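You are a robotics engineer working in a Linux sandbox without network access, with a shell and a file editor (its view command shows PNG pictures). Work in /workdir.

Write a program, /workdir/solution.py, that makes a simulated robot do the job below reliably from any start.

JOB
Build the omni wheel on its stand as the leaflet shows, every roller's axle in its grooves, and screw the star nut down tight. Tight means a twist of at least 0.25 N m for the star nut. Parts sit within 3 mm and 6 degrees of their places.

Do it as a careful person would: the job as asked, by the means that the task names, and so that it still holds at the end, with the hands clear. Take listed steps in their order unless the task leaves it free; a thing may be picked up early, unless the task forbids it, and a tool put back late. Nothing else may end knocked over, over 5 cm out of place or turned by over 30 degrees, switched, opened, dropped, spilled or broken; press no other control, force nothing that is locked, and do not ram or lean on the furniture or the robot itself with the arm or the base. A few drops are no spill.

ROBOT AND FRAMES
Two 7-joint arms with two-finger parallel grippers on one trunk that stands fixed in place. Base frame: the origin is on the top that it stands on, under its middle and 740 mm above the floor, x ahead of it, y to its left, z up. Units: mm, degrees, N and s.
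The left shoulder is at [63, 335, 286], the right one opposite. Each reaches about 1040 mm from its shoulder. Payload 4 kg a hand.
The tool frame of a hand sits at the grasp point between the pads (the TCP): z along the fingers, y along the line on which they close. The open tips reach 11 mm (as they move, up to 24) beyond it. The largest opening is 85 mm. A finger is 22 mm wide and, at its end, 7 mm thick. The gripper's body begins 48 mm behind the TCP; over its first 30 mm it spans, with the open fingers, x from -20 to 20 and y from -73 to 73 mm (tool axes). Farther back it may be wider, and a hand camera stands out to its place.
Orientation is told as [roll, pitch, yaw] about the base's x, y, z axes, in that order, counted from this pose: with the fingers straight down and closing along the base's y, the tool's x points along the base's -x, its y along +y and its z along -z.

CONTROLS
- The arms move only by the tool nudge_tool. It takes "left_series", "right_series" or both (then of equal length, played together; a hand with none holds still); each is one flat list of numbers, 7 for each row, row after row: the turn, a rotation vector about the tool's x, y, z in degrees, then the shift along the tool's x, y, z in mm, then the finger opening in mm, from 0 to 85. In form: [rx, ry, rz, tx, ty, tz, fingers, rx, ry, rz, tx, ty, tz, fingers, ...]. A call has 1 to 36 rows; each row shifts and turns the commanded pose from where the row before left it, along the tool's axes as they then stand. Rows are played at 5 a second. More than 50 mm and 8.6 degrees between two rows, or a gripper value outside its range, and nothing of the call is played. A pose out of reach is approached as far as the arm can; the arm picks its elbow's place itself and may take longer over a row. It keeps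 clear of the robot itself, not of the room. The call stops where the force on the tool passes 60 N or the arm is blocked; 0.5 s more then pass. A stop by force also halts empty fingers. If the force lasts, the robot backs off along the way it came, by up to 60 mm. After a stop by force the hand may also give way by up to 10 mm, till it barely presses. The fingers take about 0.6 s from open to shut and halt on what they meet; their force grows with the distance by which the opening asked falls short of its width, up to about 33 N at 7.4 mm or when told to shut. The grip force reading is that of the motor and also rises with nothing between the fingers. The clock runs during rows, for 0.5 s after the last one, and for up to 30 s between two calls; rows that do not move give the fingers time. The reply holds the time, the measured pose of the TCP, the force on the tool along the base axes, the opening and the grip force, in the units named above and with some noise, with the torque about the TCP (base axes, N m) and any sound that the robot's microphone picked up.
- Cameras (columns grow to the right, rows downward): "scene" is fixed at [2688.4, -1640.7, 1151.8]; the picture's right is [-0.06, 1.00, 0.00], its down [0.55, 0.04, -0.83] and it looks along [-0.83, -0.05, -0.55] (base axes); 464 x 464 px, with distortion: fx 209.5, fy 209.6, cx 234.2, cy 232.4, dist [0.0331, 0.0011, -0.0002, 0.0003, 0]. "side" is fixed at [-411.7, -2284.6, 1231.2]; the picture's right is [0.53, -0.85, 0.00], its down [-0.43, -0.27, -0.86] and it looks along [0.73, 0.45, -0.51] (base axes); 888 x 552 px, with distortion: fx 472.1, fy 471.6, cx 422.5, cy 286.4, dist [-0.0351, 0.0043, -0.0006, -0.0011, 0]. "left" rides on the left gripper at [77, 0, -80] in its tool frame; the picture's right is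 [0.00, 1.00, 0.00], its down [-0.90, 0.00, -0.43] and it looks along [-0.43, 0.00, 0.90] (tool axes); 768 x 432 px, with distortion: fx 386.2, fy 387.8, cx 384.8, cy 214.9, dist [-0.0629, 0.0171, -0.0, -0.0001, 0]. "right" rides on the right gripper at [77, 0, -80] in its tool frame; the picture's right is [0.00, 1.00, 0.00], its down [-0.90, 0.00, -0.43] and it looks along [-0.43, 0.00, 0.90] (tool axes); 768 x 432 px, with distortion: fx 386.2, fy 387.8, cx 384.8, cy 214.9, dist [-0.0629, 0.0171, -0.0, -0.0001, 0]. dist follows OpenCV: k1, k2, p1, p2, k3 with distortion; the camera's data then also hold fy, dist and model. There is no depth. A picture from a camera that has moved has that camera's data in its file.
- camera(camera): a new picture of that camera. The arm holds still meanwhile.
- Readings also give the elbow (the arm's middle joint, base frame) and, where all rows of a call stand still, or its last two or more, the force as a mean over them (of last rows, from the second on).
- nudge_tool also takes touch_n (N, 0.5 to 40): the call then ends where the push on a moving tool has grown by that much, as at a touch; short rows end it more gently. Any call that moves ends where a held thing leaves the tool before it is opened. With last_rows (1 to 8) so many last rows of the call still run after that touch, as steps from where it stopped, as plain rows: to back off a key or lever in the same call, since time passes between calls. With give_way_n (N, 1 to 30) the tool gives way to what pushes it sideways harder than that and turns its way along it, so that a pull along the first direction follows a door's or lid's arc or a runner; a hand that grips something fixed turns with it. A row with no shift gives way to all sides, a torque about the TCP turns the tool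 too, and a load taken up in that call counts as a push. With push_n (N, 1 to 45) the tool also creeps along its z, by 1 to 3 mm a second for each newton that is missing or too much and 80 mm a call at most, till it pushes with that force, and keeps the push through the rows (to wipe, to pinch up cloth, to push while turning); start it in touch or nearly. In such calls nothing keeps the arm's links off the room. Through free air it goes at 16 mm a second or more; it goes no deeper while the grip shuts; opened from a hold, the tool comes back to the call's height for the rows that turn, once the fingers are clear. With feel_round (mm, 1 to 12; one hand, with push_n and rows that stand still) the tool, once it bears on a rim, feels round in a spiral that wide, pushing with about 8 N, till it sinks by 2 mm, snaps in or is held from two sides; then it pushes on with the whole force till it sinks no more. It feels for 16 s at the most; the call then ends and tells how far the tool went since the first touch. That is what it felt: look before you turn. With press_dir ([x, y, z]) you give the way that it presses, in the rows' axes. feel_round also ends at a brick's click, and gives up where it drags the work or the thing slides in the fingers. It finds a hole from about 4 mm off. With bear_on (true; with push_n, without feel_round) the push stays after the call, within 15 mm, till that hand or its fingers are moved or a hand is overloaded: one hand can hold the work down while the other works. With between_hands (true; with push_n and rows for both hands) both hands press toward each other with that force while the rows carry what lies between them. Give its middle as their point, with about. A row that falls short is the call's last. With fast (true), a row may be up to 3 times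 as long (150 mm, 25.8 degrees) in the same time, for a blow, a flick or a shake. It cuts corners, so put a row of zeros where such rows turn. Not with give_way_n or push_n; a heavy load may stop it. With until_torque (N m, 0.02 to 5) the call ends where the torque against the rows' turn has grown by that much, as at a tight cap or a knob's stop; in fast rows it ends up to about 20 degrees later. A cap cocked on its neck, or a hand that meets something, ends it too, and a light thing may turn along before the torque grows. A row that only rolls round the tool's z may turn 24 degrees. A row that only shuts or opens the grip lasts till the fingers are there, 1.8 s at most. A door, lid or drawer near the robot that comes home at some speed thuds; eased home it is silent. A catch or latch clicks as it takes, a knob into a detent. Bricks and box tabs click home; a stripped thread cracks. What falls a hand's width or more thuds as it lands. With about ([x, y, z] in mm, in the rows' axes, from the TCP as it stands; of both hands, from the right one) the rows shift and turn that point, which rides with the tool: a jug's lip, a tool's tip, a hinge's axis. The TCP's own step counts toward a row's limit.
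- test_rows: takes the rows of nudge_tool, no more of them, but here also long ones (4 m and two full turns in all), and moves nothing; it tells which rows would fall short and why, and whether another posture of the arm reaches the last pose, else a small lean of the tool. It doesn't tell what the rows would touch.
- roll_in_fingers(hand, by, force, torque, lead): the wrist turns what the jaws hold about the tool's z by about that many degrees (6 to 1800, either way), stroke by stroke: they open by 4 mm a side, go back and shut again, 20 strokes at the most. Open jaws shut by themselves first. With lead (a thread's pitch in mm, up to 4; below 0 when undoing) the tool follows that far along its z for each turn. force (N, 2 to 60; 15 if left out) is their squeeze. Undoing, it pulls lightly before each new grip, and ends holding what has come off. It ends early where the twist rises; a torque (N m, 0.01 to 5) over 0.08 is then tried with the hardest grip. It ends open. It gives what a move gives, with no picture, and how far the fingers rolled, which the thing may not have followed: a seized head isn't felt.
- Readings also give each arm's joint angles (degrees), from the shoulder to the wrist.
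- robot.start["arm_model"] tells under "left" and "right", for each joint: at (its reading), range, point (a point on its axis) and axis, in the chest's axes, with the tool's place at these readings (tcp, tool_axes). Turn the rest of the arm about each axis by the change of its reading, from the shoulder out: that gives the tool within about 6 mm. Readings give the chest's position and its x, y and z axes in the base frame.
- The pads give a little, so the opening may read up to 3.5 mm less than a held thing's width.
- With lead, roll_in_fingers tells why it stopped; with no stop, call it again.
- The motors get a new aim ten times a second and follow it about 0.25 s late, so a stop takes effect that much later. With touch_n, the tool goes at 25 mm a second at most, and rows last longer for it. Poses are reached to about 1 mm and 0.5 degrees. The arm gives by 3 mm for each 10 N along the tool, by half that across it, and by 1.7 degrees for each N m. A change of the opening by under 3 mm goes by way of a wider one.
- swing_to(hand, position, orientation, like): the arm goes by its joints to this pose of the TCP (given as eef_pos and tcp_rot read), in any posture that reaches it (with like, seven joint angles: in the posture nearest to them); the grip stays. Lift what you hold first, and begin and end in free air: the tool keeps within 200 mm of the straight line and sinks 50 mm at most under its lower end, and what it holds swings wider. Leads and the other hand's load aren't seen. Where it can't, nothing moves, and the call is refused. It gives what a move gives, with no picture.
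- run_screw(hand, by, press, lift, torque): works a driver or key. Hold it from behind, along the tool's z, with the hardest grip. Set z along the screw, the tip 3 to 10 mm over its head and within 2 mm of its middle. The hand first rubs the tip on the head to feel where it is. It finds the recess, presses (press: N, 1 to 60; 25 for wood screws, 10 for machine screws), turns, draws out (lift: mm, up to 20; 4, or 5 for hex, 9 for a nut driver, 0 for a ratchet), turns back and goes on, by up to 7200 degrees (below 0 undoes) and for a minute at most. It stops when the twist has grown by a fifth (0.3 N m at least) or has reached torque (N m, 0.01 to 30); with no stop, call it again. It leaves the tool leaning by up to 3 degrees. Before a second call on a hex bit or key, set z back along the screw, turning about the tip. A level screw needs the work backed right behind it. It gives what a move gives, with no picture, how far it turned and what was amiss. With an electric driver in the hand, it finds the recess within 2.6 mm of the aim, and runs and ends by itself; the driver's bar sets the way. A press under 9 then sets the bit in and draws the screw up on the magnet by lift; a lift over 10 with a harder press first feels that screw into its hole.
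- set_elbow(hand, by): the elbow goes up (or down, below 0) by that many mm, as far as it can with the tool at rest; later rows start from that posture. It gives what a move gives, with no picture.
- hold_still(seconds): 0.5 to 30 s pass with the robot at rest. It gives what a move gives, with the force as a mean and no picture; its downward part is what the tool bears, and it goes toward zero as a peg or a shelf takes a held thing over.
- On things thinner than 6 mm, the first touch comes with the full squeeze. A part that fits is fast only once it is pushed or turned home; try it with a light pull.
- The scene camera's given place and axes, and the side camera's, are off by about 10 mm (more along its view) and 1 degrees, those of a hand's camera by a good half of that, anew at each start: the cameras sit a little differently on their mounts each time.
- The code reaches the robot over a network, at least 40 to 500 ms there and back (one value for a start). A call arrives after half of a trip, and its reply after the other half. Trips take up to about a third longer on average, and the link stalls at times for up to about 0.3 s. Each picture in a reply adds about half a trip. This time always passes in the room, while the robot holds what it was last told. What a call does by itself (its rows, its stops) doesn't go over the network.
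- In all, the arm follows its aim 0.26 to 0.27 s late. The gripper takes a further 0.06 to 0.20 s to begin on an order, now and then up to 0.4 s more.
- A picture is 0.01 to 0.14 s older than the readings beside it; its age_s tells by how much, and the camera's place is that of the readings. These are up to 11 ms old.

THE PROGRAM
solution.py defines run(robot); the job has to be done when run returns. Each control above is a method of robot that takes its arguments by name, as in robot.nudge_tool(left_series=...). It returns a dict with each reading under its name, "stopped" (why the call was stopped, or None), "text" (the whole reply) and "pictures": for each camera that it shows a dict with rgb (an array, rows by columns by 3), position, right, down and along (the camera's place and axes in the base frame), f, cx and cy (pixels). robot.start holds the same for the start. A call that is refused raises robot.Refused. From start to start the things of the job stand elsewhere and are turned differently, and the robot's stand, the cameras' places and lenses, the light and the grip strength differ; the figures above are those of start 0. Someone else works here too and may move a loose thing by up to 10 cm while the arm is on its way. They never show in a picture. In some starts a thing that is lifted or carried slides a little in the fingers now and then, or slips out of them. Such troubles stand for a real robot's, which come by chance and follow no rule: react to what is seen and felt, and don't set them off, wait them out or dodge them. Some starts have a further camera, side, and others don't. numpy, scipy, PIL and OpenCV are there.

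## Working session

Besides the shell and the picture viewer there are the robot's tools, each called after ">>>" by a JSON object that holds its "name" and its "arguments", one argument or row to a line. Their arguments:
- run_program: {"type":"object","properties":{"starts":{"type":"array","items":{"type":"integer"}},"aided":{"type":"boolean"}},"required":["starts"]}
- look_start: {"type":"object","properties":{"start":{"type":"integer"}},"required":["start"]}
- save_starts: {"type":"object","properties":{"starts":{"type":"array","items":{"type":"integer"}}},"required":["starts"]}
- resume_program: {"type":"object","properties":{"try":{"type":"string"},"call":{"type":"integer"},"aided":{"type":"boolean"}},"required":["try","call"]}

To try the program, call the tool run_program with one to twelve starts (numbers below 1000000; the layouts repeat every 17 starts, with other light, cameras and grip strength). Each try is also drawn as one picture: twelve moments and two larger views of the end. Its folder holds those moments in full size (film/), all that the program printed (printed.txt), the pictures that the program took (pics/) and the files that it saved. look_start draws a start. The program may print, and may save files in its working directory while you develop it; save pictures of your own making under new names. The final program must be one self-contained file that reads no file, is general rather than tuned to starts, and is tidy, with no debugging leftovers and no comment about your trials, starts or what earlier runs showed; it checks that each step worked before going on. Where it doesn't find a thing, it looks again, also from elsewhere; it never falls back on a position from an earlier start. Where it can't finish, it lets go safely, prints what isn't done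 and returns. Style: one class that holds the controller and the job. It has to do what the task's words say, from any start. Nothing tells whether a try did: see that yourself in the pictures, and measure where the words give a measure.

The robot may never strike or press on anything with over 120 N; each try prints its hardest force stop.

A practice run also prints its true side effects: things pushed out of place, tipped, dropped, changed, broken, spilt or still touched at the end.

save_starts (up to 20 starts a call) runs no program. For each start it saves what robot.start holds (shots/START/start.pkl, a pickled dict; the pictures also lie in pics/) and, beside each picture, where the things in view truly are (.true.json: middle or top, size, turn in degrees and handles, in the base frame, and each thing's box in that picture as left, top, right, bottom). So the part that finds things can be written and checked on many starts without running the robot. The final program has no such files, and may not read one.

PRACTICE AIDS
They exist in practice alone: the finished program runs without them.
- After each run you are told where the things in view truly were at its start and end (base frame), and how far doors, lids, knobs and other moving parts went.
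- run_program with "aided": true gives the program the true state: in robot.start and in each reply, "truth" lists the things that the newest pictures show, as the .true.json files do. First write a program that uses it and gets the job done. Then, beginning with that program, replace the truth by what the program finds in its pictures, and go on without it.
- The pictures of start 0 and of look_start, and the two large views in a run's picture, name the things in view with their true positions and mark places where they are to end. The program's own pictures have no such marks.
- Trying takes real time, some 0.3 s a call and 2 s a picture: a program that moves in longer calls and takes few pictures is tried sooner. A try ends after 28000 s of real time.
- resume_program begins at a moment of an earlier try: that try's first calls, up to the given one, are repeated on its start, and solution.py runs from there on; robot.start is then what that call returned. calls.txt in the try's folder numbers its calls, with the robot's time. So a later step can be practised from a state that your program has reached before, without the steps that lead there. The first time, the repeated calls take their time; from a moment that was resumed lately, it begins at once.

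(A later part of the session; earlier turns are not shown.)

>>> {"name": "run_program", "arguments": {
  "starts": [2,3,5,7,1,12],
  "aided": true
}}

```text
start 2: the program ran to its end; ended at 1379 s after 627 calls; force stops 0; side effects: none; picture: runs/035_start2/film.png
truly, at the start (base frame, mm): wheel stand middle [523.0, -105.0, 69.0], turned 3.0 degrees; rubber roller middle [193.0, -118.0, 29.0], turned 2.0 degrees; rubber roller middle [195.0, -178.0, 29.0], turned 2.0 degrees; rubber roller middle [198.0, -238.0, 29.0], turned 2.0 degrees; rubber roller middle [200.0, -298.0, 29.0], turned 2.0 degrees; rubber roller middle [295.0, -114.0, 29.0], turned 2.0 degrees; rubber roller middle [297.0, -174.0, 29.0], turned 2.0 degrees; rubber roller middle [300.0, -234.0, 29.0], turned 2.0 degrees; rubber roller middle [302.0, -294.0, 29.0], turned 2.0 degrees; wheel plate middle [490.0, -274.0, 9.0], turned -146.0 degrees; wheel plate middle [689.0, -136.0, 28.0], turned -8.0 degrees; wheel plate middle [865.0, -330.0, 22.0], turned -85.0 degrees; star nut middle [643.0, -324.0, 20.0], turned 48.0 degrees; omni wheel leaflet middle [526.0, 132.0, 133.0], turned -14.0 degrees; omni wheel parts board middle [247.0, -205.0, 16.0], turned 2.0 degrees; omni wheel parts board middle [762.0, -213.0, 5.0], turned -2.0 degrees
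truly, at the end (base frame, mm): wheel stand middle [523.0, -105.0, 69.0], turned 3.0 degrees; rubber roller middle [193.0, -118.0, 29.0], turned 2.0 degrees; rubber roller middle [195.0, -178.0, 29.0], turned 2.0 degrees; rubber roller middle [198.0, -238.0, 29.0], turned 2.0 degrees; rubber roller middle [200.0, -298.0, 29.0], turned 2.0 degrees; rubber roller middle [295.0, -114.0, 29.0], turned 2.0 degrees; rubber roller middle [297.0, -174.0, 29.0], turned 2.0 degrees; rubber roller middle [300.0, -234.0, 29.0], turned 2.0 degrees; rubber roller middle [302.0, -294.0, 29.0], turned 2.0 degrees; wheel plate middle [523.0, -106.0, 51.0], turned -177.0 degrees; wheel plate middle [523.0, -105.0, 78.0], turned 4.0 degrees; wheel plate middle [522.0, -105.0, 108.0], turned -86.0 degrees; star nut middle [489.0, -273.0, 10.0], turned 34.0 degrees; omni wheel leaflet middle [526.0, 132.0, 133.0], turned -14.0 degrees; omni wheel parts board middle [247.0, -205.0, 16.0], turned 2.0 degrees; omni wheel parts board middle [762.0, -213.0, 5.0], turned -2.0 degrees
truly, parts that move: brown mailer left inner wall turns from 90 (shut) to 0 (open) degrees: 0 at the start, 0 to 0 on the way, 0 at the end
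calls 624 real 1664 cpu 201

start 3: the program ran to its end; ended at 1502 s after 636 calls; force stops 0; side effects: none; picture: runs/035_start3/film.png
truly, at the start (base frame, mm): wheel stand middle [493.0, -291.0, 69.0], turned -162.0 degrees; rubber roller middle [203.0, -127.0, 29.0], turned 5.0 degrees; rubber roller middle [208.0, -187.0, 29.0], turned 5.0 degrees; rubber roller middle [213.0, -246.0, 29.0], turned 5.0 degrees; rubber roller middle [218.0, -306.0, 29.0], turned 5.0 degrees; rubber roller middle [304.0, -118.0, 29.0], turned 5.0 degrees; rubber roller middle [310.0, -178.0, 29.0], turned 5.0 degrees; rubber roller middle [315.0, -238.0, 29.0], turned 5.0 degrees; rubber roller middle [320.0, -297.0, 29.0], turned 5.0 degrees; wheel plate middle [681.0, -292.0, 19.0], turned -169.0 degrees; wheel plate middle [648.0, -116.0, 28.0], turned 174.0 degrees; wheel plate middle [820.0, -101.0, 22.0], turned 102.0 degrees; star nut middle [900.0, -252.0, 20.0], turned 125.0 degrees; omni wheel leaflet middle [462.0, 89.0, 133.0], turned 4.0 degrees; omni wheel parts board middle [776.0, -212.0, 5.0], turned 6.0 degrees; omni wheel parts board middle [261.0, -211.0, 16.0], turned 5.0 degrees
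truly, at the end (base frame, mm): wheel stand middle [492.0, -293.0, 69.0], turned -163.0 degrees; rubber roller middle [203.0, -127.0, 29.0], turned 5.0 degrees; rubber roller middle [208.0, -187.0, 29.0], turned 5.0 degrees; rubber roller middle [213.0, -246.0, 29.0], turned 5.0 degrees; rubber roller middle [218.0, -306.0, 29.0], turned 5.0 degrees; rubber roller middle [304.0, -118.0, 29.0], turned 5.0 degrees; rubber roller middle [310.0, -178.0, 29.0], turned 5.0 degrees; rubber roller middle [315.0, -238.0, 29.0], turned 5.0 degrees; rubber roller middle [320.0, -297.0, 29.0], turned 5.0 degrees; wheel plate middle [492.0, -293.0, 51.0], turned -163.0 degrees; wheel plate middle [492.0, -293.0, 78.0], turned -163.0 degrees; wheel plate middle [492.0, -293.0, 108.0], turned 107.0 degrees; star nut middle [681.0, -292.0, 20.0], turned -109.0 degrees; omni wheel parts board middle [776.0, -212.0, 5.0], turned 6.0 degrees; omni wheel leaflet middle [462.0, 89.0, 133.0], turned 4.0 degrees
calls 631 real 1723 cpu 234

start 5: the program ran to its end; ended at 1358 s after 614 calls; force stops 0; side effects: none; picture: runs/035_start5/film.png
truly, at the start (base frame, mm): wheel stand middle [511.0, -254.0, 69.0], turned 163.0 degrees; rubber roller middle [188.0, -127.0, 29.0], turned 9.0 degrees; rubber roller middle [198.0, -186.0, 29.0], turned 9.0 degrees; rubber roller middle [207.0, -245.0, 29.0], turned 9.0 degrees; rubber roller middle [217.0, -304.0, 29.0], turned 9.0 degrees; rubber roller middle [289.0, -110.0, 29.0], turned 9.0 degrees; rubber roller middle [298.0, -169.0, 29.0], turned 9.0 degrees; rubber roller middle [308.0, -229.0, 29.0], turned 9.0 degrees; rubber roller middle [318.0, -288.0, 29.0], turned 9.0 degrees; wheel plate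 middle [689.0, -333.0, 19.0], turned 91.0 degrees; wheel plate middle [705.0, -124.0, 28.0], turned -5.0 degrees; wheel plate middle [883.0, -155.0, 22.0], turned 82.0 degrees; star nut middle [816.0, -20.0, 10.0], turned 50.0 degrees; omni wheel leaflet middle [518.0, 85.0, 133.0], turned 2.0 degrees; omni wheel parts board middle [253.0, -207.0, 16.0], turned 9.0 degrees
truly, at the end (base frame, mm): wheel stand middle [511.0, -254.0, 69.0], turned 163.0 degrees; rubber roller middle [188.0, -127.0, 29.0], turned 9.0 degrees; rubber roller middle [198.0, -186.0, 29.0], turned 9.0 degrees; rubber roller middle [207.0, -245.0, 29.0], turned 9.0 degrees; rubber roller middle [217.0, -304.0, 29.0], turned 9.0 degrees; rubber roller middle [289.0, -110.0, 29.0], turned 9.0 degrees; rubber roller middle [298.0, -169.0, 29.0], turned 9.0 degrees; rubber roller middle [308.0, -229.0, 29.0], turned 9.0 degrees; rubber roller middle [318.0, -288.0, 29.0], turned 9.0 degrees; wheel plate middle [510.0, -255.0, 51.0], turned 72.0 degrees; wheel plate middle [510.0, -254.0, 78.0], turned -18.0 degrees; wheel plate middle [511.0, -254.0, 108.0], turned -18.0 degrees; star nut middle [688.0, -334.0, 20.0], turned -119.0 degrees; omni wheel parts board middle [781.0, -197.0, 5.0], turned 1.0 degrees; omni wheel leaflet middle [518.0, 85.0, 133.0], turned 2.0 degrees
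calls 609 real 1567 cpu 183

start 7: the program ran to its end; ended at 631 s after 290 calls; force stops 0; side effects: omni nut on the floor; picture: runs/035_start7/film.png
truly, at the start (base frame, mm): wheel stand middle [491.0, -84.0, 69.0], turned 176.0 degrees; rubber roller middle [230.0, -128.0, 29.0], turned -7.0 degrees; rubber roller middle [223.0, -188.0, 29.0], turned -7.0 degrees; rubber roller middle [215.0, -247.0, 29.0], turned -7.0 degrees; rubber roller middle [207.0, -307.0, 29.0], turned -7.0 degrees; rubber roller middle [331.0, -141.0, 29.0], turned -7.0 degrees; rubber roller middle [324.0, -201.0, 29.0], turned -7.0 degrees; rubber roller middle [316.0, -260.0, 29.0], turned -7.0 degrees; rubber roller middle [308.0, -320.0, 29.0], turned -7.0 degrees; wheel plate middle [505.0, -312.0, 9.0], turned -83.0 degrees; wheel plate middle [748.0, -89.0, 28.0], turned 17.0 degrees; wheel plate middle [704.0, -280.0, 22.0], turned 148.0 degrees; star nut middle [883.0, -288.0, 20.0], turned 36.0 degrees; omni wheel leaflet middle [470.0, 149.0, 133.0], turned 9.0 degrees; omni wheel parts board middle [269.0, -223.0, 16.0], turned -7.0 degrees; green main board middle [510.0, 32.0, -176.0], turned 90.0 degrees
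truly, at the end (base frame, mm): wheel stand middle [491.0, -84.0, 69.0], turned 176.0 degrees; rubber roller middle [230.0, -128.0, 29.0], turned -7.0 degrees; rubber roller middle [223.0, -188.0, 29.0], turned -7.0 degrees; rubber roller middle [215.0, -247.0, 29.0], turned -7.0 degrees; rubber roller middle [207.0, -307.0, 29.0], turned -7.0 degrees; rubber roller middle [331.0, -141.0, 29.0], turned -7.0 degrees; rubber roller middle [324.0, -201.0, 29.0], turned -7.0 degrees; rubber roller middle [316.0, -260.0, 29.0], turned -7.0 degrees; rubber roller middle [308.0, -320.0, 29.0], turned -7.0 degrees; wheel plate middle [491.0, -85.0, 51.0], turned -94.0 degrees; wheel plate middle [491.0, -85.0, 78.0], turned 86.0 degrees; wheel plate middle [490.0, -84.0, 108.0], turned 176.0 degrees; star nut middle [170.0, -1418.0, -730.0], turned 22.0 degrees; omni wheel leaflet middle [470.0, 149.0, 133.0], turned 9.0 degrees; omni wheel parts board middle [269.0, -223.0, 16.0], turned -7.0 degrees
calls 290 real 848 cpu 204

start 1: the program ran to its end; ended at 619 s after 306 calls; force stops 0; side effects: none; picture: runs/035_start1/film.png
truly, at the start (base frame, mm): wheel stand middle [513.0, -94.0, 69.0], turned -164.0 degrees; rubber roller middle [210.0, -123.0, 29.0], turned -4.0 degrees; rubber roller middle [206.0, -183.0, 29.0], turned -4.0 degrees; rubber roller middle [202.0, -243.0, 29.0], turned -4.0 degrees; rubber roller middle [199.0, -303.0, 29.0], turned -4.0 degrees; rubber roller middle [312.0, -129.0, 29.0], turned -4.0 degrees; rubber roller middle [308.0, -189.0, 29.0], turned -4.0 degrees; rubber roller middle [304.0, -249.0, 29.0], turned -4.0 degrees; rubber roller middle [301.0, -309.0, 29.0], turned -4.0 degrees;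 wheel plate middle [492.0, -312.0, 9.0], turned 25.0 degrees; wheel plate middle [679.0, -307.0, 28.0], turned -39.0 degrees; wheel plate middle [891.0, -242.0, 22.0], turned -115.0 degrees; star nut middle [702.0, -29.0, 14.0], turned -91.0 degrees; omni wheel leaflet middle [436.0, 124.0, 133.0], turned 5.0 degrees; omni wheel parts board middle [770.0, -188.0, 5.0], turned 0.0 degrees
truly, at the end (base frame, mm): wheel stand middle [513.0, -94.0, 69.0], turned -164.0 degrees; rubber roller middle [210.0, -123.0, 29.0], turned -4.0 degrees; rubber roller middle [206.0, -183.0, 29.0], turned -4.0 degrees; rubber roller middle [202.0, -243.0, 29.0], turned -4.0 degrees; rubber roller middle [199.0, -303.0, 29.0], turned -4.0 degrees; rubber roller middle [312.0, -129.0, 29.0], turned -4.0 degrees; rubber roller middle [308.0, -189.0, 29.0], turned -4.0 degrees; rubber roller middle [304.0, -249.0, 29.0], turned -4.0 degrees; rubber roller middle [301.0, -309.0, 29.0], turned -4.0 degrees; wheel plate middle [513.0, -94.0, 51.0], turned 16.0 degrees; wheel plate middle [513.0, -94.0, 78.0], turned 16.0 degrees; wheel plate middle [513.0, -94.0, 108.0], turned -73.0 degrees; star nut middle [489.0, -312.0, 10.0], turned -156.0 degrees; omni wheel leaflet middle [436.0, 124.0, 133.0], turned 5.0 degrees; omni wheel parts board middle [770.0, -188.0, 5.0], turned 0.0 degrees; omni wheel parts board middle [255.0, -215.0, 16.0], turned -4.0 degrees
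truly, parts that move: brown mailer left inner wall turns from 90 (shut) to 0 (open) degrees: 0 at the start, 0 to 0 on the way, 0 at the end
calls 295 real 658 cpu 42

start 12: the program ran to its end; ended at 1703 s after 748 calls; force stops 0; side effects: none; picture: runs/035_start12/film.png
truly, at the start (base frame, mm): wheel stand middle [486.0, -283.0, 69.0], turned -8.0 degrees; rubber roller middle [187.0, -132.0, 29.0], turned 11.0 degrees; rubber roller middle [199.0, -191.0, 29.0], turned 11.0 degrees; rubber roller middle [210.0, -250.0, 29.0], turned 11.0 degrees; rubber roller middle [221.0, -309.0, 29.0], turned 11.0 degrees; rubber roller middle [288.0, -113.0, 29.0], turned 11.0 degrees; rubber roller middle [299.0, -172.0, 29.0], turned 11.0 degrees; rubber roller middle [310.0, -231.0, 29.0], turned 11.0 degrees; rubber roller middle [321.0, -290.0, 29.0], turned 11.0 degrees; wheel plate middle [672.0, -290.0, 19.0], turned -128.0 degrees; wheel plate middle [506.0, -88.0, 18.0], turned 56.0 degrees; wheel plate middle [855.0, -179.0, 22.0], turned 106.0 degrees; star nut middle [867.0, -337.0, 20.0], turned 5.0 degrees; omni wheel leaflet middle [505.0, 156.0, 133.0], turned 5.0 degrees; omni wheel parts board middle [254.0, -210.0, 16.0], turned 11.0 degrees
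truly, at the end (base frame, mm): wheel stand middle [532.0, -251.0, 69.0], turned -9.0 degrees; rubber roller middle [187.0, -132.0, 29.0], turned 11.0 degrees; rubber roller middle [199.0, -191.0, 29.0], turned 11.0 degrees; rubber roller middle [210.0, -250.0, 29.0], turned 11.0 degrees; rubber roller middle [221.0, -309.0, 29.0], turned 11.0 degrees; rubber roller middle [288.0, -113.0, 29.0], turned 11.0 degrees; rubber roller middle [299.0, -172.0, 29.0], turned 11.0 degrees; rubber roller middle [310.0, -231.0, 29.0], turned 11.0 degrees; rubber roller middle [321.0, -290.0, 29.0], turned 11.0 degrees; wheel plate middle [532.0, -251.0, 51.0], turned 171.0 degrees; wheel plate middle [532.0, -251.0, 78.0], turned 81.0 degrees; wheel plate middle [532.0, -251.0, 108.0], turned 80.0 degrees; star nut middle [499.0, -84.0, 10.0], turned 87.0 degrees; omni wheel leaflet middle [505.0, 156.0, 133.0], turned 5.0 degrees; omni wheel parts board middle [793.0, -188.0, 5.0], turned -5.0 degrees; omni wheel parts board middle [254.0, -210.0, 16.0], turned 11.0 degrees
truly, parts that move: brown mailer left inner wall turns from 90 (shut) to 0 (open) degrees: 0 at the start, 0 to 0 on the way, 0 at the end
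calls 729 real 1892 cpu 222
```

```bash
cd /workdir && ls runs | grep 035 && for d in runs/035_*; do echo == $d; grep '^!!' $d/log.txt | grep -v Refused | cut -c1-170; done
```

```text
035_start1
035_start12
035_start2
035_start3
035_start5
035_start7
== runs/035_start1
!! FETCHED 0 160
!! TRUTH overturned 216 [([489.0, -303.0, 10.0], 180)] ['[ 489.  -302.8   20.2] h36.4 t2.4 T178']
!! TRUTH laid 1 237 [([493.0, -329.0, 10.0], 0)] []
!! FETCHED 1 277
!! ~~~~~~~~^^^^^^^^^^^^
== runs/035_start12
!! FETCHED 0 179
!! TRUTH overturned 232 [([527.0, -66.0, 20.0], 90)] ['[540.3 -71.7  38.3] h73.3 t35.1 T145']
!! TRUTH laid 1 274 [([861.0, -171.0, 20.0], 0)] []
!! FETCHED 1 296
!! TRUTH overturned 349 [([860.0, -164.0, 20.0], 180)] ['[ 860.9 -164.2   29.3] h0.6 t3.3 T177']
!! TRUTH laid 1 368 [([809.0, -165.0, 20.0], 180)] []
!! TRUTH laid 1 396 [([785.0, -181.0, 20.0], 180)] []
!! TRUTH laid 1 433 [([856.0, -181.0, 20.0], 0)] []
!! FETCHED 2 455
!! TRUTH overturned 512 [([517.0, -78.0, 20.0], 90)] ['[505.  -83.3  22.4] h6.8 t26.3 T26']
!! TRUTH laid 1 536 [([861.0, -171.0, 20.0], 0)] []
!! FETCHED 3 560
!! TRUTH overturned 614 [([851.0, -202.0, 20.0], 180)] ['[ 851.9 -201.6   31. ] h5.5 t4.2 T176']
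!! TRUTH laid 1 632 [([803.0, -186.0, 20.0], 180)] []
!! TRUTH laid 1 666 [([784.0, -177.0, 20.0], 180)] []
!! TRUTH laid 1 700 [([856.0, -180.0, 20.0], 0)] []
!! FETCHED last 722
== runs/035_start2
!! FETCHED 0 151
!! TRUTH overturned 206 [([499.0, -295.0, 10.0], 180)] ['[ 501.2 -290.8   30. ] h42.9 t5.3 T175']
!! TRUTH laid 1 225 [([491.0, -281.0, 10.0], 0)] []
!! FETCHED 1 247
!! TRUTH overturned 301 [([666.0, -101.0, 30.0], 90)] ['[ 665.4 -114.9   35.3] h169.7 t81.7 T82']
!! TRUTH laid 1 326 [([688.0, -126.0, 20.0], 0)] []
!! FETCHED 2 348
!! TRUTH overturned 402 [([894.0, -314.0, 20.0], 180)] ['[ 894.1 -313.6   28. ] h50.8 t2.2 T178']
!! TRUTH laid 1 419 [([486.0, -291.0, 10.0], 0)] []
!! FETCHED 3 467
!! TRUTH overturned 520 [([506.0, -265.0, 20.0], 90)] ['[ 505.6 -251.5   45.6] h17.7 t88.8 T89']
!! TRUTH laid 1 595 [([689.0, -122.0, 20.0], 0)] []
!! FETCHED last 617
== runs/035_start3
!! FETCHED 0 175
!! TRUTH overturned 227 [([701.0, -283.0, 20.0], 180)] ['[ 701.2 -282.7   29. ] h13.6 t3.2 T177']
!! TRUTH laid 1 246 [([680.0, -296.0, 20.0], 0)] []
!! FETCHED 1 286
!! TRUTH overturned 341 [([688.0, -111.0, 30.0], 90)] ['[ 697.6 -114.3   40.4] h150.1 t19.0 T161']
!! TRUTH laid 1 366 [([683.0, -279.0, 20.0], 0)] []
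!! FETCHED 2 388
!! TRUTH overturned 443 [([818.0, -100.0, 20.0], 180)] ['[818.1 -98.6  31.7] h14.5 t2.6 T177']
!! TRUTH laid 1 462 [([680.0, -295.0, 20.0], 0)] []
!! FETCHED 3 483
!! TRUTH overturned 536 [([681.0, -262.0, 30.0], 90)] ['[ 678.7 -248.6   50.1] h-19.7 t89.8 T90']
!! TRUTH laid 1 602 [([686.0, -277.0, 20.0], 0)] []
!! FETCHED last 624
== runs/035_start5
!! FETCHED 0 161
!! TRUTH overturned 216 [([705.0, -337.0, 20.0], 180)] ['[ 703.5 -337.2   28.7] h14.1 t2.7 T177']
!! TRUTH laid 1 235 [([690.0, -332.0, 20.0], 0)] []
!! FETCHED 1 257
!! TRUTH overturned 311 [([689.0, -106.0, 30.0], 90)] ['[ 668.8 -332.7   58.1] h-180.0 t72.7 T107', '[ 426.7 -232.7   17.8] h66.2 t22.9 T23']
!! TRUTH laid 1 378 [([692.0, -321.0, 20.0], 0)] []
!! FETCHED 2 402
!! TRUTH overturned 454 [([868.0, -166.0, 20.0], 180)] ['[ 867.  -165.6   30.9] h5.6 t3.1 T177']
!! TRUTH laid 1 474 [([691.0, -350.0, 17.0], 43)] []
!! FETCHED 3 497
!! TRUTH overturned 550 [([704.0, -325.0, 30.0], 90)] ['[ 708.6 -313.9   36.2] h152.2 t89.2 T89', '[ 665.3 -336.7   46. ] h179.6 t73.8 T106', '[ 575.7 -199.6   45.8] h162
!! TRUTH laid 1 580 [([690.0, -321.0, 20.0], 0)] []
!! FETCHED last 602
== runs/035_start7
!! Mishap the white plate does not sit right in the fingers (call 106)
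!! see_on_stand -> None (call 123)
!! FETCHED 0 197
!! Mishap the star nut slipped (call 235)
!! TRUTH overturned 251 [([170.0, -1418.0, -730.0], 180)] ['[ 669.2 -310.6   65.1] h178.6 t74.6 T105']
!! Unfinished no star nut was found that the hand can take (call 290)
!!  ~~~~~~~^^^^^^^^^^^
```

```bash
cd /workdir && cat dev/e9.py && wc -l src/*.py && cat mk.py
```

```text
# stress test: the nut is overturned again and again
import random
def main(b):
    rnd = random.Random(int(abs(b.reading['right_eef_pos'][0]*10)))
    def truth(tag):
        t = b.robot.camera(camera='right').get('truth', []); t = t['things'] if isinstance(t, dict) else t
        say('!! TRUTH', tag, N[0], [(x['centre'], x.get('tilt')) for x in t if 'star nut' in x['name']], [f"{P(i.pose)} T{tilt(i.pose):.0f}" for i in b.loose if i.part is NUT])
    _lay = WheelBuilder.lay_aside
    def lay_aside(self): d = self.held.grip.detours; _lay(self); truth(f'laid {d}')
    b.get_ready(); b.add_bottom_plate(); b.add_plate(MIDDLE); b.add_plate(TOP)
    seat = at_height(b.stand, THREAD_TOP); keep = GRIPS[NUT.name]; vacant = list(b.vacant)
    WheelBuilder.lay_aside = lay_aside
    odd = rnd.randrange(2)
    try:
      for k in range(4):
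        # put it down upright somewhere near, then overturn it
        with suppress(Mishap): b.fetch(NUT, seat); say('!! FETCHED', k, N[0])
        b.free_hand(); b.survey([NUT])
        GRIPS[NUT.name] = nut_grips((-42,), band=(5, 19), detours=1, rests=[(0, (92, 116)[(k + odd) % 2])])
        item = [i for i in b.loose if i.part is NUT][0]
        for _ in range(2):
            grip = b.plan_grip(item, seat, 0)[1]
            item.pose = b.recognise(NUT, item.pose, b.approach(item, grip), [6, 6, 6, 5, 5, 6], item, 20).pose
        GRIPS[NUT.name] = keep
        with suppress(Mishap):
          if b.grasp(item, grip):
            b.vacant = [frame([rnd.uniform(-25, 25), rnd.uniform(-20, 20), 0]) @ vacant[k % len(vacant)]]
            b.set_down(); b.let_go(58, 110)
        b.vacant = list(vacant); b.free_hand()
        b.survey([NUT]); b.look_down_at(750, -200); truth('overturned')
      b.fetch(NUT, seat); say('!! FETCHED last', N[0])
    except Exception: say('!!', traceback.format_exc()[-300:])
    b.free_hand()
  487 src/a_vision.py
  861 src/b_robot.py
 1348 total
"""mk.py final | dev [experiment.py [run call]...]"""
import sys,pickle,base64,glob,re
s=open('src/a_vision.py').read()+open('src/b_robot.py').read()
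if sys.argv[1]!='final':
    s+=open('dev/tail.py').read()
    if len(sys.argv)>2: s+=open(sys.argv[2]).read()
    saved={}
    for run,c in zip(sys.argv[3::2],sys.argv[4::2]):
        f=sorted(glob.glob(f'runs/{run}*/**/log.pkl',recursive=True))[0]; c=int(c)
        t=[float(l.split()[1]) for l in open(f.replace('log.pkl','calls.txt')) if l.split()[0]==str(c)][0]
        saved[t]=(c,base64.b64encode(pickle.load(open(f,'rb'))[1][c]))
    if saved: s+=f"\nSTATE={saved!r}\n"
compile(s,'solution.py','exec'); open('solution.py','w').write(s)
```

```bash
cd /workdir && cat src/a_vision.py
```

```text
"""Builds the omni wheel on its stand with the right arm and its hand camera.

Parts are located by fitting their edges to pictures. Poses are 4 x 4 matrices in the base
frame; lengths are in mm and angles in degrees.
"""
from contextlib import suppress
from itertools import product
from types import SimpleNamespace as Record

import cv2
import numpy as np

UP = np.array([0.0, 0.0, 1.0])


# ---------------------------------------------------------------- geometry

def rot(vector):
    return cv2.Rodrigues(np.radians(np.asarray(vector, float)))[0]


def rot_vector(matrix):
    return np.degrees(cv2.Rodrigues(np.ascontiguousarray(matrix[:3, :3]))[0].ravel())


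def frame(position=(0, 0, 0), rotation=np.eye(3)):
    pose = np.eye(4)
    pose[:3, :3], pose[:3, 3] = rotation, position
    return pose


def turned(x=0.0, y=0.0, z=0.0):
    return frame(rotation=rot([x, y, z]))


def nudged(step):
    return frame(step[:3], rot(step[3:6]))


def raised(pose, height):
    return frame(UP * height) @ pose


def at_height(pose, z):
    return raised(pose, z - pose[2, 3])


def inv(pose):
    return frame(-pose[:3, :3].T @ pose[:3, 3], pose[:3, :3].T)


def put(pose, points):
    return points @ pose[:3, :3].T + pose[:3, 3]


def norm(vectors):
    return np.linalg.norm(vectors, axis=-1)


def unit(vectors):
    return vectors / (norm(vectors)[..., None] + 1e-12)


def wrap(angle, period=360.0):
    return (angle + period / 2) % period - period / 2


def heading(vector):
    return np.degrees(np.arctan2(vector[1], vector[0]))


def angle_between(a, b):
    return np.degrees(np.arccos(np.clip(unit(a) @ unit(b), -1, 1)))


def tilt(pose):
    return angle_between(pose[:3, 2], UP)


def gap(a, b):
    """Distance and angle between two poses."""
    return norm(a[:3, 3] - b[:3, 3]), norm(rot_vector(inv(a) @ b))


def levelled(pose):
    return frame(pose[:3, 3], rot([0, 0, heading(pose[:3, 1]) - 90]))


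# ---------------------------------------------------------------- shapes of the parts

def ring(radius, count=72):
    angles = np.linspace(0, 2 * np.pi, count, endpoint=False)
    return np.c_[np.cos(angles), np.sin(angles)] * np.reshape(radius, (-1, 1))


def leans_all_round(angle, count):
    return [turned(x, y) for x, y in ring(angle, count)]


def square(half):
    return np.array([[1, 1], [-1, 1], [-1, -1], [1, -1]]) * float(half)


def plate_outline(turn, grooves):
    """Four roller pockets, the first facing `turn`, with or without the axle grooves."""
    side = [(29.2, 11.7), (32.6, 23.35)]
    if grooves:
        side += [(42.0, 23.35), (42.0, 32.0), (50.35, 32.0), (50.35, 23.35)]
    side = np.array(side)
    arc = np.radians(np.linspace(22.5, 67.5, 13))
    quarter = np.vstack([side[::-1] * [1, -1], [[28.1, 0]], side,
                         np.c_[np.cos(arc), np.sin(arc)] * 60.95])
    return np.vstack([quarter @ rot([0, 0, turn + 90 * k])[:2, :2].T for k in range(4)])


def prism_edges(outline, low, high, faces=("top", "bottom", "walls"), spacing=2.5):
    """Edge samples as rows of point, tangent, two face normals and a flag for smooth edges."""
    sides = np.roll(outline, -1, axis=0) - outline
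    along = np.c_[unit(sides), np.zeros(len(sides))]
    out = np.cross(along, UP)
    rows = []

    def shares(length):
        count = max(1, round(length / spacing))
        return (np.arange(count) + 0.5) / count

    for i, corner in enumerate(outline):
        for face, z, normal in (("top", high, UP), ("bottom", low, -UP)):
            if face in faces:
                rows += [[*(corner + s * sides[i]), z, *along[i], *out[i], *normal, 0]
                         for s in shares(norm(sides[i]))]
        if "walls" in faces and np.cross(along[i - 1], along[i])[2] > 1e-6:
            smooth = along[i - 1] @ along[i] > 0.85
            rows += [[*corner, low + s * (high - low), *UP, *out[i - 1], *out[i], smooth]
                     for s in shares(high - low)]
    return np.array(rows, float).reshape(-1, 13)


def layered(layers):
    """Tells which points lie in a stack of layers, each (low, high, outline, holes...)."""
    cell = 0.25
    half = max(abs(layer[2]).max() for layer in layers) + 1
    size = int(2 * half / cell) + 2
    levels = sorted({z for layer in layers for z in layer[:2]})
    filled = np.zeros((len(levels) + 1, size, size), bool)
    for low, high, *outlines in layers:
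        polygons = [np.round((o + half) / cell * 16).astype(np.int32) for o in outlines]
        mask = cv2.fillPoly(np.zeros((size, size), np.uint8), polygons, 1, shift=4)
        filled[levels.index(low) + 1:levels.index(high) + 1] |= mask > 0

    def inside(points):
        ij = np.clip(np.round((points[..., :2] + half) / cell).astype(int), 0, size - 1)
        return filled[np.searchsorted(levels, points[..., 2]), ij[..., 1], ij[..., 0]]
    return inside


def shape(name, edges, inside, outline, level, flips=(), **more):
    """A part's edges and volume; `outline` is what it looks like from above, at `level`.

    Its `sides` are the part as it should lie and, if flat, overturned with the same outline on top.
    """
    edges = np.vstack(edges)
    return Record(name=name, points=edges[:, :3], tangents=edges[:, 3:6], face_a=edges[:, 6:9],
                  face_b=edges[:, 9:12], smooth=edges[:, 12] > 0, inside=inside, level=level,
                  outline=prism_edges(outline, 0, 0, ("top",), 1.0), sides=[frame(), *flips], **more)


def plate_shape(name, colour, height, decks, stagger=0):
    """A plate made of decks (low, high, outline, grooved outline or None) round the square hole."""
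    hole = square(6.3)[::-1]
    edges, layers = [prism_edges(hole, 0, height, ("top", "bottom"))], []
    for low, high, outline, grooved in decks:
        if grooved is None:
            edges.append(prism_edges(outline, low, high))
            layers.append((low, high, outline, hole))
        else:
            edges += [prism_edges(grooved, low, high, ("top",)),
                      prism_edges(outline, low, high, ("bottom", "walls"))]
            layers += [(low, high - 7, outline, hole), (high - 7, high, grooved, hole)]
    _, level, outline, grooved = [deck for deck in decks if abs(deck[2]).max() > 50][-1]
    flip = frame(UP * level) @ turned(z=stagger) @ turned(x=180)
    return shape(name, edges, layered(layers), outline if grooved is None else grooved, level, [flip],
                 colour=colour, period=90, core=24, radius=61, height=height)


def stand_shape():
    layers = [(0, 14, square(69.9)), (14, 35.6, ring(15.6)), (35.6, 41.1, ring(24.95)),
              (41.1, 116.2, square(6)), (116.2, 137.5, ring(3.6, 24))]
    faces = [("top", "walls"), ("walls",), ("top", "bottom", "walls"), ("walls",), ("top", "walls")]
    edges = [prism_edges(outline, low, high, f) for (low, high, outline), f in zip(layers, faces)]
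    return shape("stand", edges, layered(layers), square(70), 14,
                 colour="grey", period=90, core=60, radius=99, height=14)


def nut_shape():
    angles = np.linspace(0, 2 * np.pi, 96, endpoint=False)
    star, hub, hole = ring(19.3 + 2.94 * np.cos(6 * angles), 96), ring(11.9, 48), ring(4.6, 24)[::-1]
    edges = [prism_edges(star, 6, 18.7), prism_edges(hub, 0.6, 6, ("bottom",)),
             prism_edges(hole, 0, 18.7, ("top", "bottom"))]
    flip = frame(UP * (6 + 18.7)) @ turned(x=180)
    return shape("star nut", edges, layered([(0.6, 6, hub, hole), (6, 18.7, star, hole)]), star, 17, [flip],
                 colour="black", period=60, core=14, radius=23, height=19)


def roller_shape():
    """A barrel on an axle along y, with its origin in the middle."""
    def girth(y):
        return np.where(abs(y) <= 21.7, 16.3 - 4.0 * (y / 21.7) ** 2, 3.0)

    def inside(points):
        return (abs(points[..., 1]) < 31) & (norm(points[..., ::2]) < girth(points[..., 1]))

    def round_at(angles, y):
        return np.c_[np.cos(angles), np.full(len(angles), y), np.sin(angles)]

    angles, half_step = np.linspace(0, 2 * np.pi, 72, endpoint=False), np.pi / 72
    stub = np.linspace(23.5, 29.5, 5)
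    edges = []
    for y in np.r_[np.linspace(-20, 20, 27), stub, -stub]:
        slope = (girth(y + 0.5) - girth(y - 0.5))
        edges.append(np.c_[round_at(angles, y / girth(y)) * girth(y),
                           unit(round_at(angles, 0) * slope + [0, 1, 0]),
                           unit(round_at(angles - half_step, -slope)),
                           unit(round_at(angles + half_step, -slope)), np.ones(72)])
    for end in (-1, 1):
        edges.append(np.c_[round_at(angles, 0) * girth(21.7) + [0, 21.7 * end, 0],
                           round_at(angles + np.pi / 2, 0), unit(round_at(angles, 0.37 * end)),
                           np.tile([0, end, 0, 1], (72, 1))][::2])
    ys = np.linspace(-21.7, 21.7, 9)
    outline = np.vstack([np.c_[girth(ys), ys], np.c_[-girth(ys), -ys]])
    return shape("roller", edges, inside, outline, 0,
                 colour="black", period=180, core=12, radius=32, height=16)


STAND, NUT, ROLLER = stand_shape(), nut_shape(), roller_shape()
NUT_ON_RIM = Record(outline=prism_edges(ring(1, 24) * [22, 10], 0, 0, ("top",), 1.0), level=0,
                    colour="black", period=180, core=8, radius=23)
BOTTOM = plate_shape("orange plate", "orange", 18,
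                     [(0, 17.9, plate_outline(0, False), plate_outline(0, True))])
MIDDLE = plate_shape("white plate", "white", 36,
                     [(0, 14.45, plate_outline(0, False), None),
                      (14.45, 35.95, plate_outline(45, False), plate_outline(45, True))], stagger=45)
TOP = plate_shape("yellow plate", "yellow", 23.45,
                  [(0, 11.45, plate_outline(45, False), None), (11.45, 23.45, ring(18.95), None)])


def finger_reach(opening):
    """How far the finger tips stand beyond the TCP; they swing forward as they close."""
    return np.sqrt(57.5 ** 2 - (opening / 2 - 5.7) ** 2) - 33.2


def finger_boxes(opening):
    """Both fingers with their links, as (low corner, high corner) in the tool frame."""
    tip, half = finger_reach(opening), opening / 2
    boxes = [((-11, half, tip - 38), (11, half + 8, tip)),
             ((-11, half, tip - 38), (11, half + 14, tip - 18)),
             ((-19, half - 4, -80), (19, min(half + 34, 73), tip - 36))]
    boxes += [((low[0], -high[1], low[2]), (high[0], -low[1], high[2])) for low, high in boxes]
    return np.array(boxes, float)


# ---------------------------------------------------------------- pictures

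def make_view(picture, hand, opening):
    u, _, vt = np.linalg.svd(np.array([picture[k] for k in ("right", "down", "along")]).T)
    image = cv2.GaussianBlur(np.asarray(picture["rgb"], np.float32)[..., :3], (0, 0), 0.7)
    return Record(image=image, pose=frame(picture["position"], u @ vt), hand=hand, opening=opening,
                  focal=np.array([picture["f"], picture.get("fy", picture["f"])]),
                  centre=np.array([picture["cx"], picture["cy"]]),
                  lens=np.array(picture.get("dist", np.zeros(5)), float), field=None)


def project(view, points):
    """Pixels of points given in the camera's frame."""
    depth = np.maximum(points[..., 2], 1.0)
    x, y = np.clip(points[..., 0] / depth, -1.8, 1.8), np.clip(points[..., 1] / depth, -1.8, 1.8)
    k1, k2, p1, p2, k3 = view.lens
    r2 = x * x + y * y
    gain = 1 + r2 * (k1 + r2 * (k2 + r2 * k3))
    return np.stack([x * gain + 2 * p1 * x * y + p2 * (r2 + 2 * x * x),
                     y * gain + p1 * (r2 + 2 * y * y) + 2 * p2 * x * y], -1) * view.focal + view.centre


def in_sight(view, camera, points, margin):
    """Which points are inside the picture and not behind a finger grown by `margin`."""
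    pixels = project(view, put(inv(camera), points))
    clear = np.all((pixels > 5) & (pixels < np.array(view.image.shape[1::-1]) - 6), axis=-1)
    eye = (inv(view.hand) @ camera)[:3, 3]
    rays = put(inv(view.hand), points) - eye + 1e-9
    for low, high in finger_boxes(view.opening):
        a, b = (low - margin - eye) / rays, (high + margin - eye) / rays
        enter, leave = np.minimum(a, b).max(-1), np.maximum(a, b).min(-1)
        clear &= ~((enter < leave) & (enter < 1) & (leave > 0))
    return clear


def facing_edges(part, pose, camera):
    """Indices of the edge samples turned towards the camera, and all samples' lines of sight."""
    sight = unit((inv(pose) @ camera)[:3, 3] - part.points)
    a, b = (sight * part.face_a).sum(1), (sight * part.face_b).sum(1)
    return np.flatnonzero(np.where(part.smooth, a * b < 0, np.maximum(a, b) > 0.1)), sight


def visible_edges(part, pose, view, camera, others):
    """Indices of the edge samples that should show; `others` are (part, pose) that may hide them."""
    index, sight = facing_edges(part, pose, camera)
    index = index[in_sight(view, camera, put(pose, part.points[index]), 1.5)]
    start = part.points[index] + 0.5 * unit(part.face_a[index] + part.face_b[index])
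    steps = np.r_[np.arange(0.5, 12, 0.8), np.arange(12, 170, 2.5)]
    rays = start[:, None] + sight[index][:, None] * steps[:, None]
    hidden = part.inside(rays).any(1)
    for other, other_pose in others:
        hidden |= other.inside(put(inv(other_pose) @ pose, rays)).any(1)
    return index[~hidden]


def direction_field(image, contrast, blur):
    """Doubled-angle unit vectors across the edges of a picture; faint edges count for less."""
    dx = cv2.Sobel(image, cv2.CV_32F, 1, 0, scale=0.125)
    dy = cv2.Sobel(image, cv2.CV_32F, 0, 1, scale=0.125)
    xx, yy, xy = (dx * dx).sum(2), (dy * dy).sum(2), (dx * dy).sum(2)
    strength = xx + yy
    scale = strength + contrast ** 2 + 0.15 * cv2.dilate(strength, np.ones((5, 5), np.uint8))
    return cv2.GaussianBlur(np.dstack([(xx - yy) / scale, 2 * xy / scale]), (0, 0), blur)


def doubled(normals):
    return np.c_[normals[:, 0] ** 2 - normals[:, 1] ** 2, 2 * normals[:, 0] * normals[:, 1]]


def best_shift(view, pixels, normals, reach):
    """The shift in the picture that lays the most samples on edges of their direction."""
    if view.field is None:
        view.field = direction_field(view.image, 4.0, 1.5)
    span = np.arange(-reach, reach + 1, 2)
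    shifts = np.stack(np.meshgrid(span, span), -1).reshape(-1, 2)
    some = slice(None, None, len(pixels) // 300 + 1)
    at = np.clip(np.round(pixels[some][None] + shifts[:, None]).astype(int),
                 0, np.array(view.image.shape[1::-1]) - 1)
    score = (view.field[at[..., 1], at[..., 0]] * doubled(normals[some])).sum(2).mean(1)
    return shifts[np.argmax(score - 0.05 * norm(shifts) / reach)]


def match_edges(part, index, in_camera, view, reach, slack=0):
    """Looks across each sample for an edge within `reach` pixels, after a shift of up to `slack`."""
    points = part.points[index]
    pixels = project(view, put(in_camera, points))
    along = unit(project(view, put(in_camera, points + 0.1 * part.tangents[index])) - pixels)
    normals = along[:, ::-1] * [-1, 1]
    if slack:
        pixels = pixels + best_shift(view, pixels, normals, slack)
    offsets = np.arange(-reach - 1.5, reach + 1.51, 0.5)
    profile = 0
    for aside in (-1.5, 0, 1.5):
        at = (pixels + aside * along)[:, None] + offsets[:, None] * normals[:, None]
        profile = profile + cv2.remap(view.image, at.astype(np.float32), None, cv2.INTER_CUBIC,
                                      borderMode=cv2.BORDER_REPLICATE) / 3
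    slope = norm(profile[:, 4:] - profile[:, :-4]) / 2
    offsets, middle = offsets[3:-3], slope[:, 1:-1]
    peaks = (middle >= slope[:, :-2]) & (middle > slope[:, 2:]) & (middle > 2.0)
    score = peaks * np.sqrt(middle) / (1 + (offsets / (0.6 * reach)) ** 2)
    rows, best = np.arange(len(index)), score.argmax(1)
    before, peak, after = (slope[rows, best + k] for k in range(3))
    offset = offsets[best] + 0.25 * (before - after) / np.minimum(before - 2 * peak + after, -1e-6)
    found = score[rows, best] > 0
    return Record(points=points[found], normals=normals[found],
                  pixels=(pixels + offset[:, None] * normals)[found],
                  weights=np.minimum(peak[found] / 12, 1))


def fit(part, guess, spread, views, mount, others=(), slack=0, reach=8, mount_spread=None):
    """Fits a part's pose to the edges in the views, and with `mount_spread` the camera mount too.

    `spread` says how far the guess may be off along and about the part's axes. The result's
    support is the share of the expected edges that the worst view shows in their place; `shown`
    is the share of its edges that nothing hides in the last view.
    """
    free = 6 if mount_spread is None else 12
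    stiffness = 1 / np.r_[spread, np.ones(6) if mount_spread is None else mount_spread][:free] ** 2
    state = np.zeros(12)

    def placed(view, values):
        return inv(view.pose @ mount @ nudged(values[6:])) @ guess @ nudged(values)

    def misfit(view, edges, values):
        pixels = project(view, put(placed(view, values), edges.points))
        return ((pixels - edges.pixels) * edges.normals).sum(1)

    for width in np.round(np.geomspace(reach, 2.5, 7) * 2) / 2:
        matches = []
        for view in views:
            camera = view.pose @ mount @ nudged(state[6:])
            index = visible_edges(part, guess @ nudged(state), view, camera, others)
            if len(index) < 15:
                return Record(pose=guess, mount=mount, support=0.0, shown=0.0)
            edges = match_edges(part, index, placed(view, state), view, width, slack)
            matches.append((view, edges, len(index)))
        for round_ in range(3):
            matrix, vector = np.diag(stiffness), -stiffness * state[:free]
            for view, edges, count in matches:
                errors = misfit(view, edges, state)
                slopes = np.stack([misfit(view, edges, state + step) - errors
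                                   for step in np.eye(12)[:free] * 1e-3], 1) * 1e3
                soft = width / 4 + (slack if round_ == 0 else 0)
                weights = edges.weights / (1 + (errors / soft) ** 2) * min(1, 100 / count) * 8 / width
                matrix += slopes.T @ (slopes * weights[:, None])
                vector -= slopes.T @ (weights * errors)
            state[:free] += np.linalg.solve(matrix, vector)
        slack = 0
    support = min((abs(misfit(view, edges, state)) < 1.0).sum() / count
                  for view, edges, count in matches)
    pose = guess @ nudged(state)
    return Record(pose=pose, mount=mount @ nudged(state[6:]), support=support,
                  shown=len(index) / len(facing_edges(part, pose, camera)[0]))


def plan_image(view, camera, area, level, cell):
    """The picture as seen from straight above at one height, and which of its pixels count."""
    x, y = np.meshgrid(np.arange(*area[0], cell), np.arange(*area[1], cell))
    points = np.dstack([x, y, np.full(x.shape, level)]).astype(float)
    blur = 0.4 * cell * view.focal[0] / max(camera[2, 3] - level, 60)
    pixels = project(view, put(inv(camera), points)).astype(np.float32)
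    image = cv2.remap(cv2.GaussianBlur(view.image, (0, 0), blur), pixels, None, cv2.INTER_LINEAR,
                      borderMode=cv2.BORDER_REPLICATE)
    seen = in_sight(view, camera, points[::4, ::4], 2.0).repeat(4, 0).repeat(4, 1)
    return image, seen[:x.shape[0], :x.shape[1]], points


def bench_colour(view, area):
    """The bench top's colour, taken from the brighter half of a wide view."""
    image, seen, _ = plan_image(view, view.pose, area, 0, 4)
    pixels = image[seen] + 1
    return np.median(pixels[pixels.min(1) >= np.median(pixels.min(1))], axis=0)


def has_colour(image, colour, bench):
    """Pixels of a part's colour, judged against the colour of the grey bench top."""
    red, green, blue = np.moveaxis((image + 1) / bench, -1, 0)
    most, least = np.maximum(np.maximum(red, green), blue), np.minimum(np.minimum(red, green), blue)
    warm, reddish = (red > 1.7 * blue) & (red > green), green < 0.6 * red + 0.4 * blue
    neutral = (blue < 1.35 * red + 0.02) & (red < 1.5 * blue + 0.02)
    return {"orange": warm & reddish,
            "yellow": warm & ~reddish,
            "white": (least > 0.65) & (least > 0.75 * most),
            "grey": (most < 0.85) & (least > 0.7 * most),
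            "black": neutral & (most < 0.65),
            "neutral": neutral}[colour]


def colour_share(part, pose, view, camera, bench):
    """How much of the middle of a part at `pose` shows the part's colour."""
    flat = np.vstack([ring(part.core * share, 24) for share in (0.5, 0.7, 0.9)])
    points = put(pose, np.c_[flat, np.full(len(flat), part.level)])
    points = points[in_sight(view, camera, points, 1.0)]
    columns, rows = np.round(project(view, put(inv(camera), points))).astype(int).T
    return has_colour(view.image[rows, columns], part.colour, bench).sum() / max(len(points), 20)


def spot(part, view, camera, area, base, bench, count):
    """Likely poses, best first, of a part that lies about level with its origin at height `base`."""
    cell = 2 if part.radius > 40 else 1
    image, seen, points = plan_image(view, camera, area, base + part.level, cell)
    colour = "neutral" if part is NUT else part.colour  # glare can make the nut as light as the bench
    coloured = (has_colour(image, colour, bench) & seen).astype(np.float32)
    coloured = cv2.blur(coloured, (int(1.6 * part.core / cell),) * 2) > 0.55
    if not coloured.any():
        return []
    half = int(part.radius / cell) + 2
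    crop = tuple(slice(max(i.min() - half, 0), i.max() + half) for i in np.nonzero(coloured))
    field = (direction_field(image, 3.0, 1.0) * seen[..., None])[crop]
    best, best_turn = np.full(field.shape[:2], -1.0), np.zeros(field.shape[:2])
    for turn in np.arange(0, part.period, min(6, 240 / part.radius)):
        spin = rot([0, 0, turn])
        at = np.round(part.outline[:, :3] @ spin.T / cell).astype(int) + half
        kernel = np.zeros((2 * half + 1, 2 * half + 1, 2), np.float32)
        np.add.at(kernel, (at[:, 1], at[:, 0]), doubled(part.outline[:, 6:9] @ spin.T) / len(at))
        score = sum(cv2.filter2D(field[..., k], -1, kernel[..., k], borderType=cv2.BORDER_CONSTANT)
                    for k in range(2))
        best_turn[score > best] = turn
        best = np.maximum(best, score)
    best[~coloured[crop]] = -1
    poses = []
    while len(poses) < count and best.max() > 0.12:
        at = np.unravel_index(best.argmax(), best.shape)
        poses.append(frame([*points[crop][at][:2], base], rot([0, 0, best_turn[at]])))
        cv2.circle(best, (int(at[1]), int(at[0])), 2 * min(part.core, 20) // cell, -1, -1)
    return poses
```

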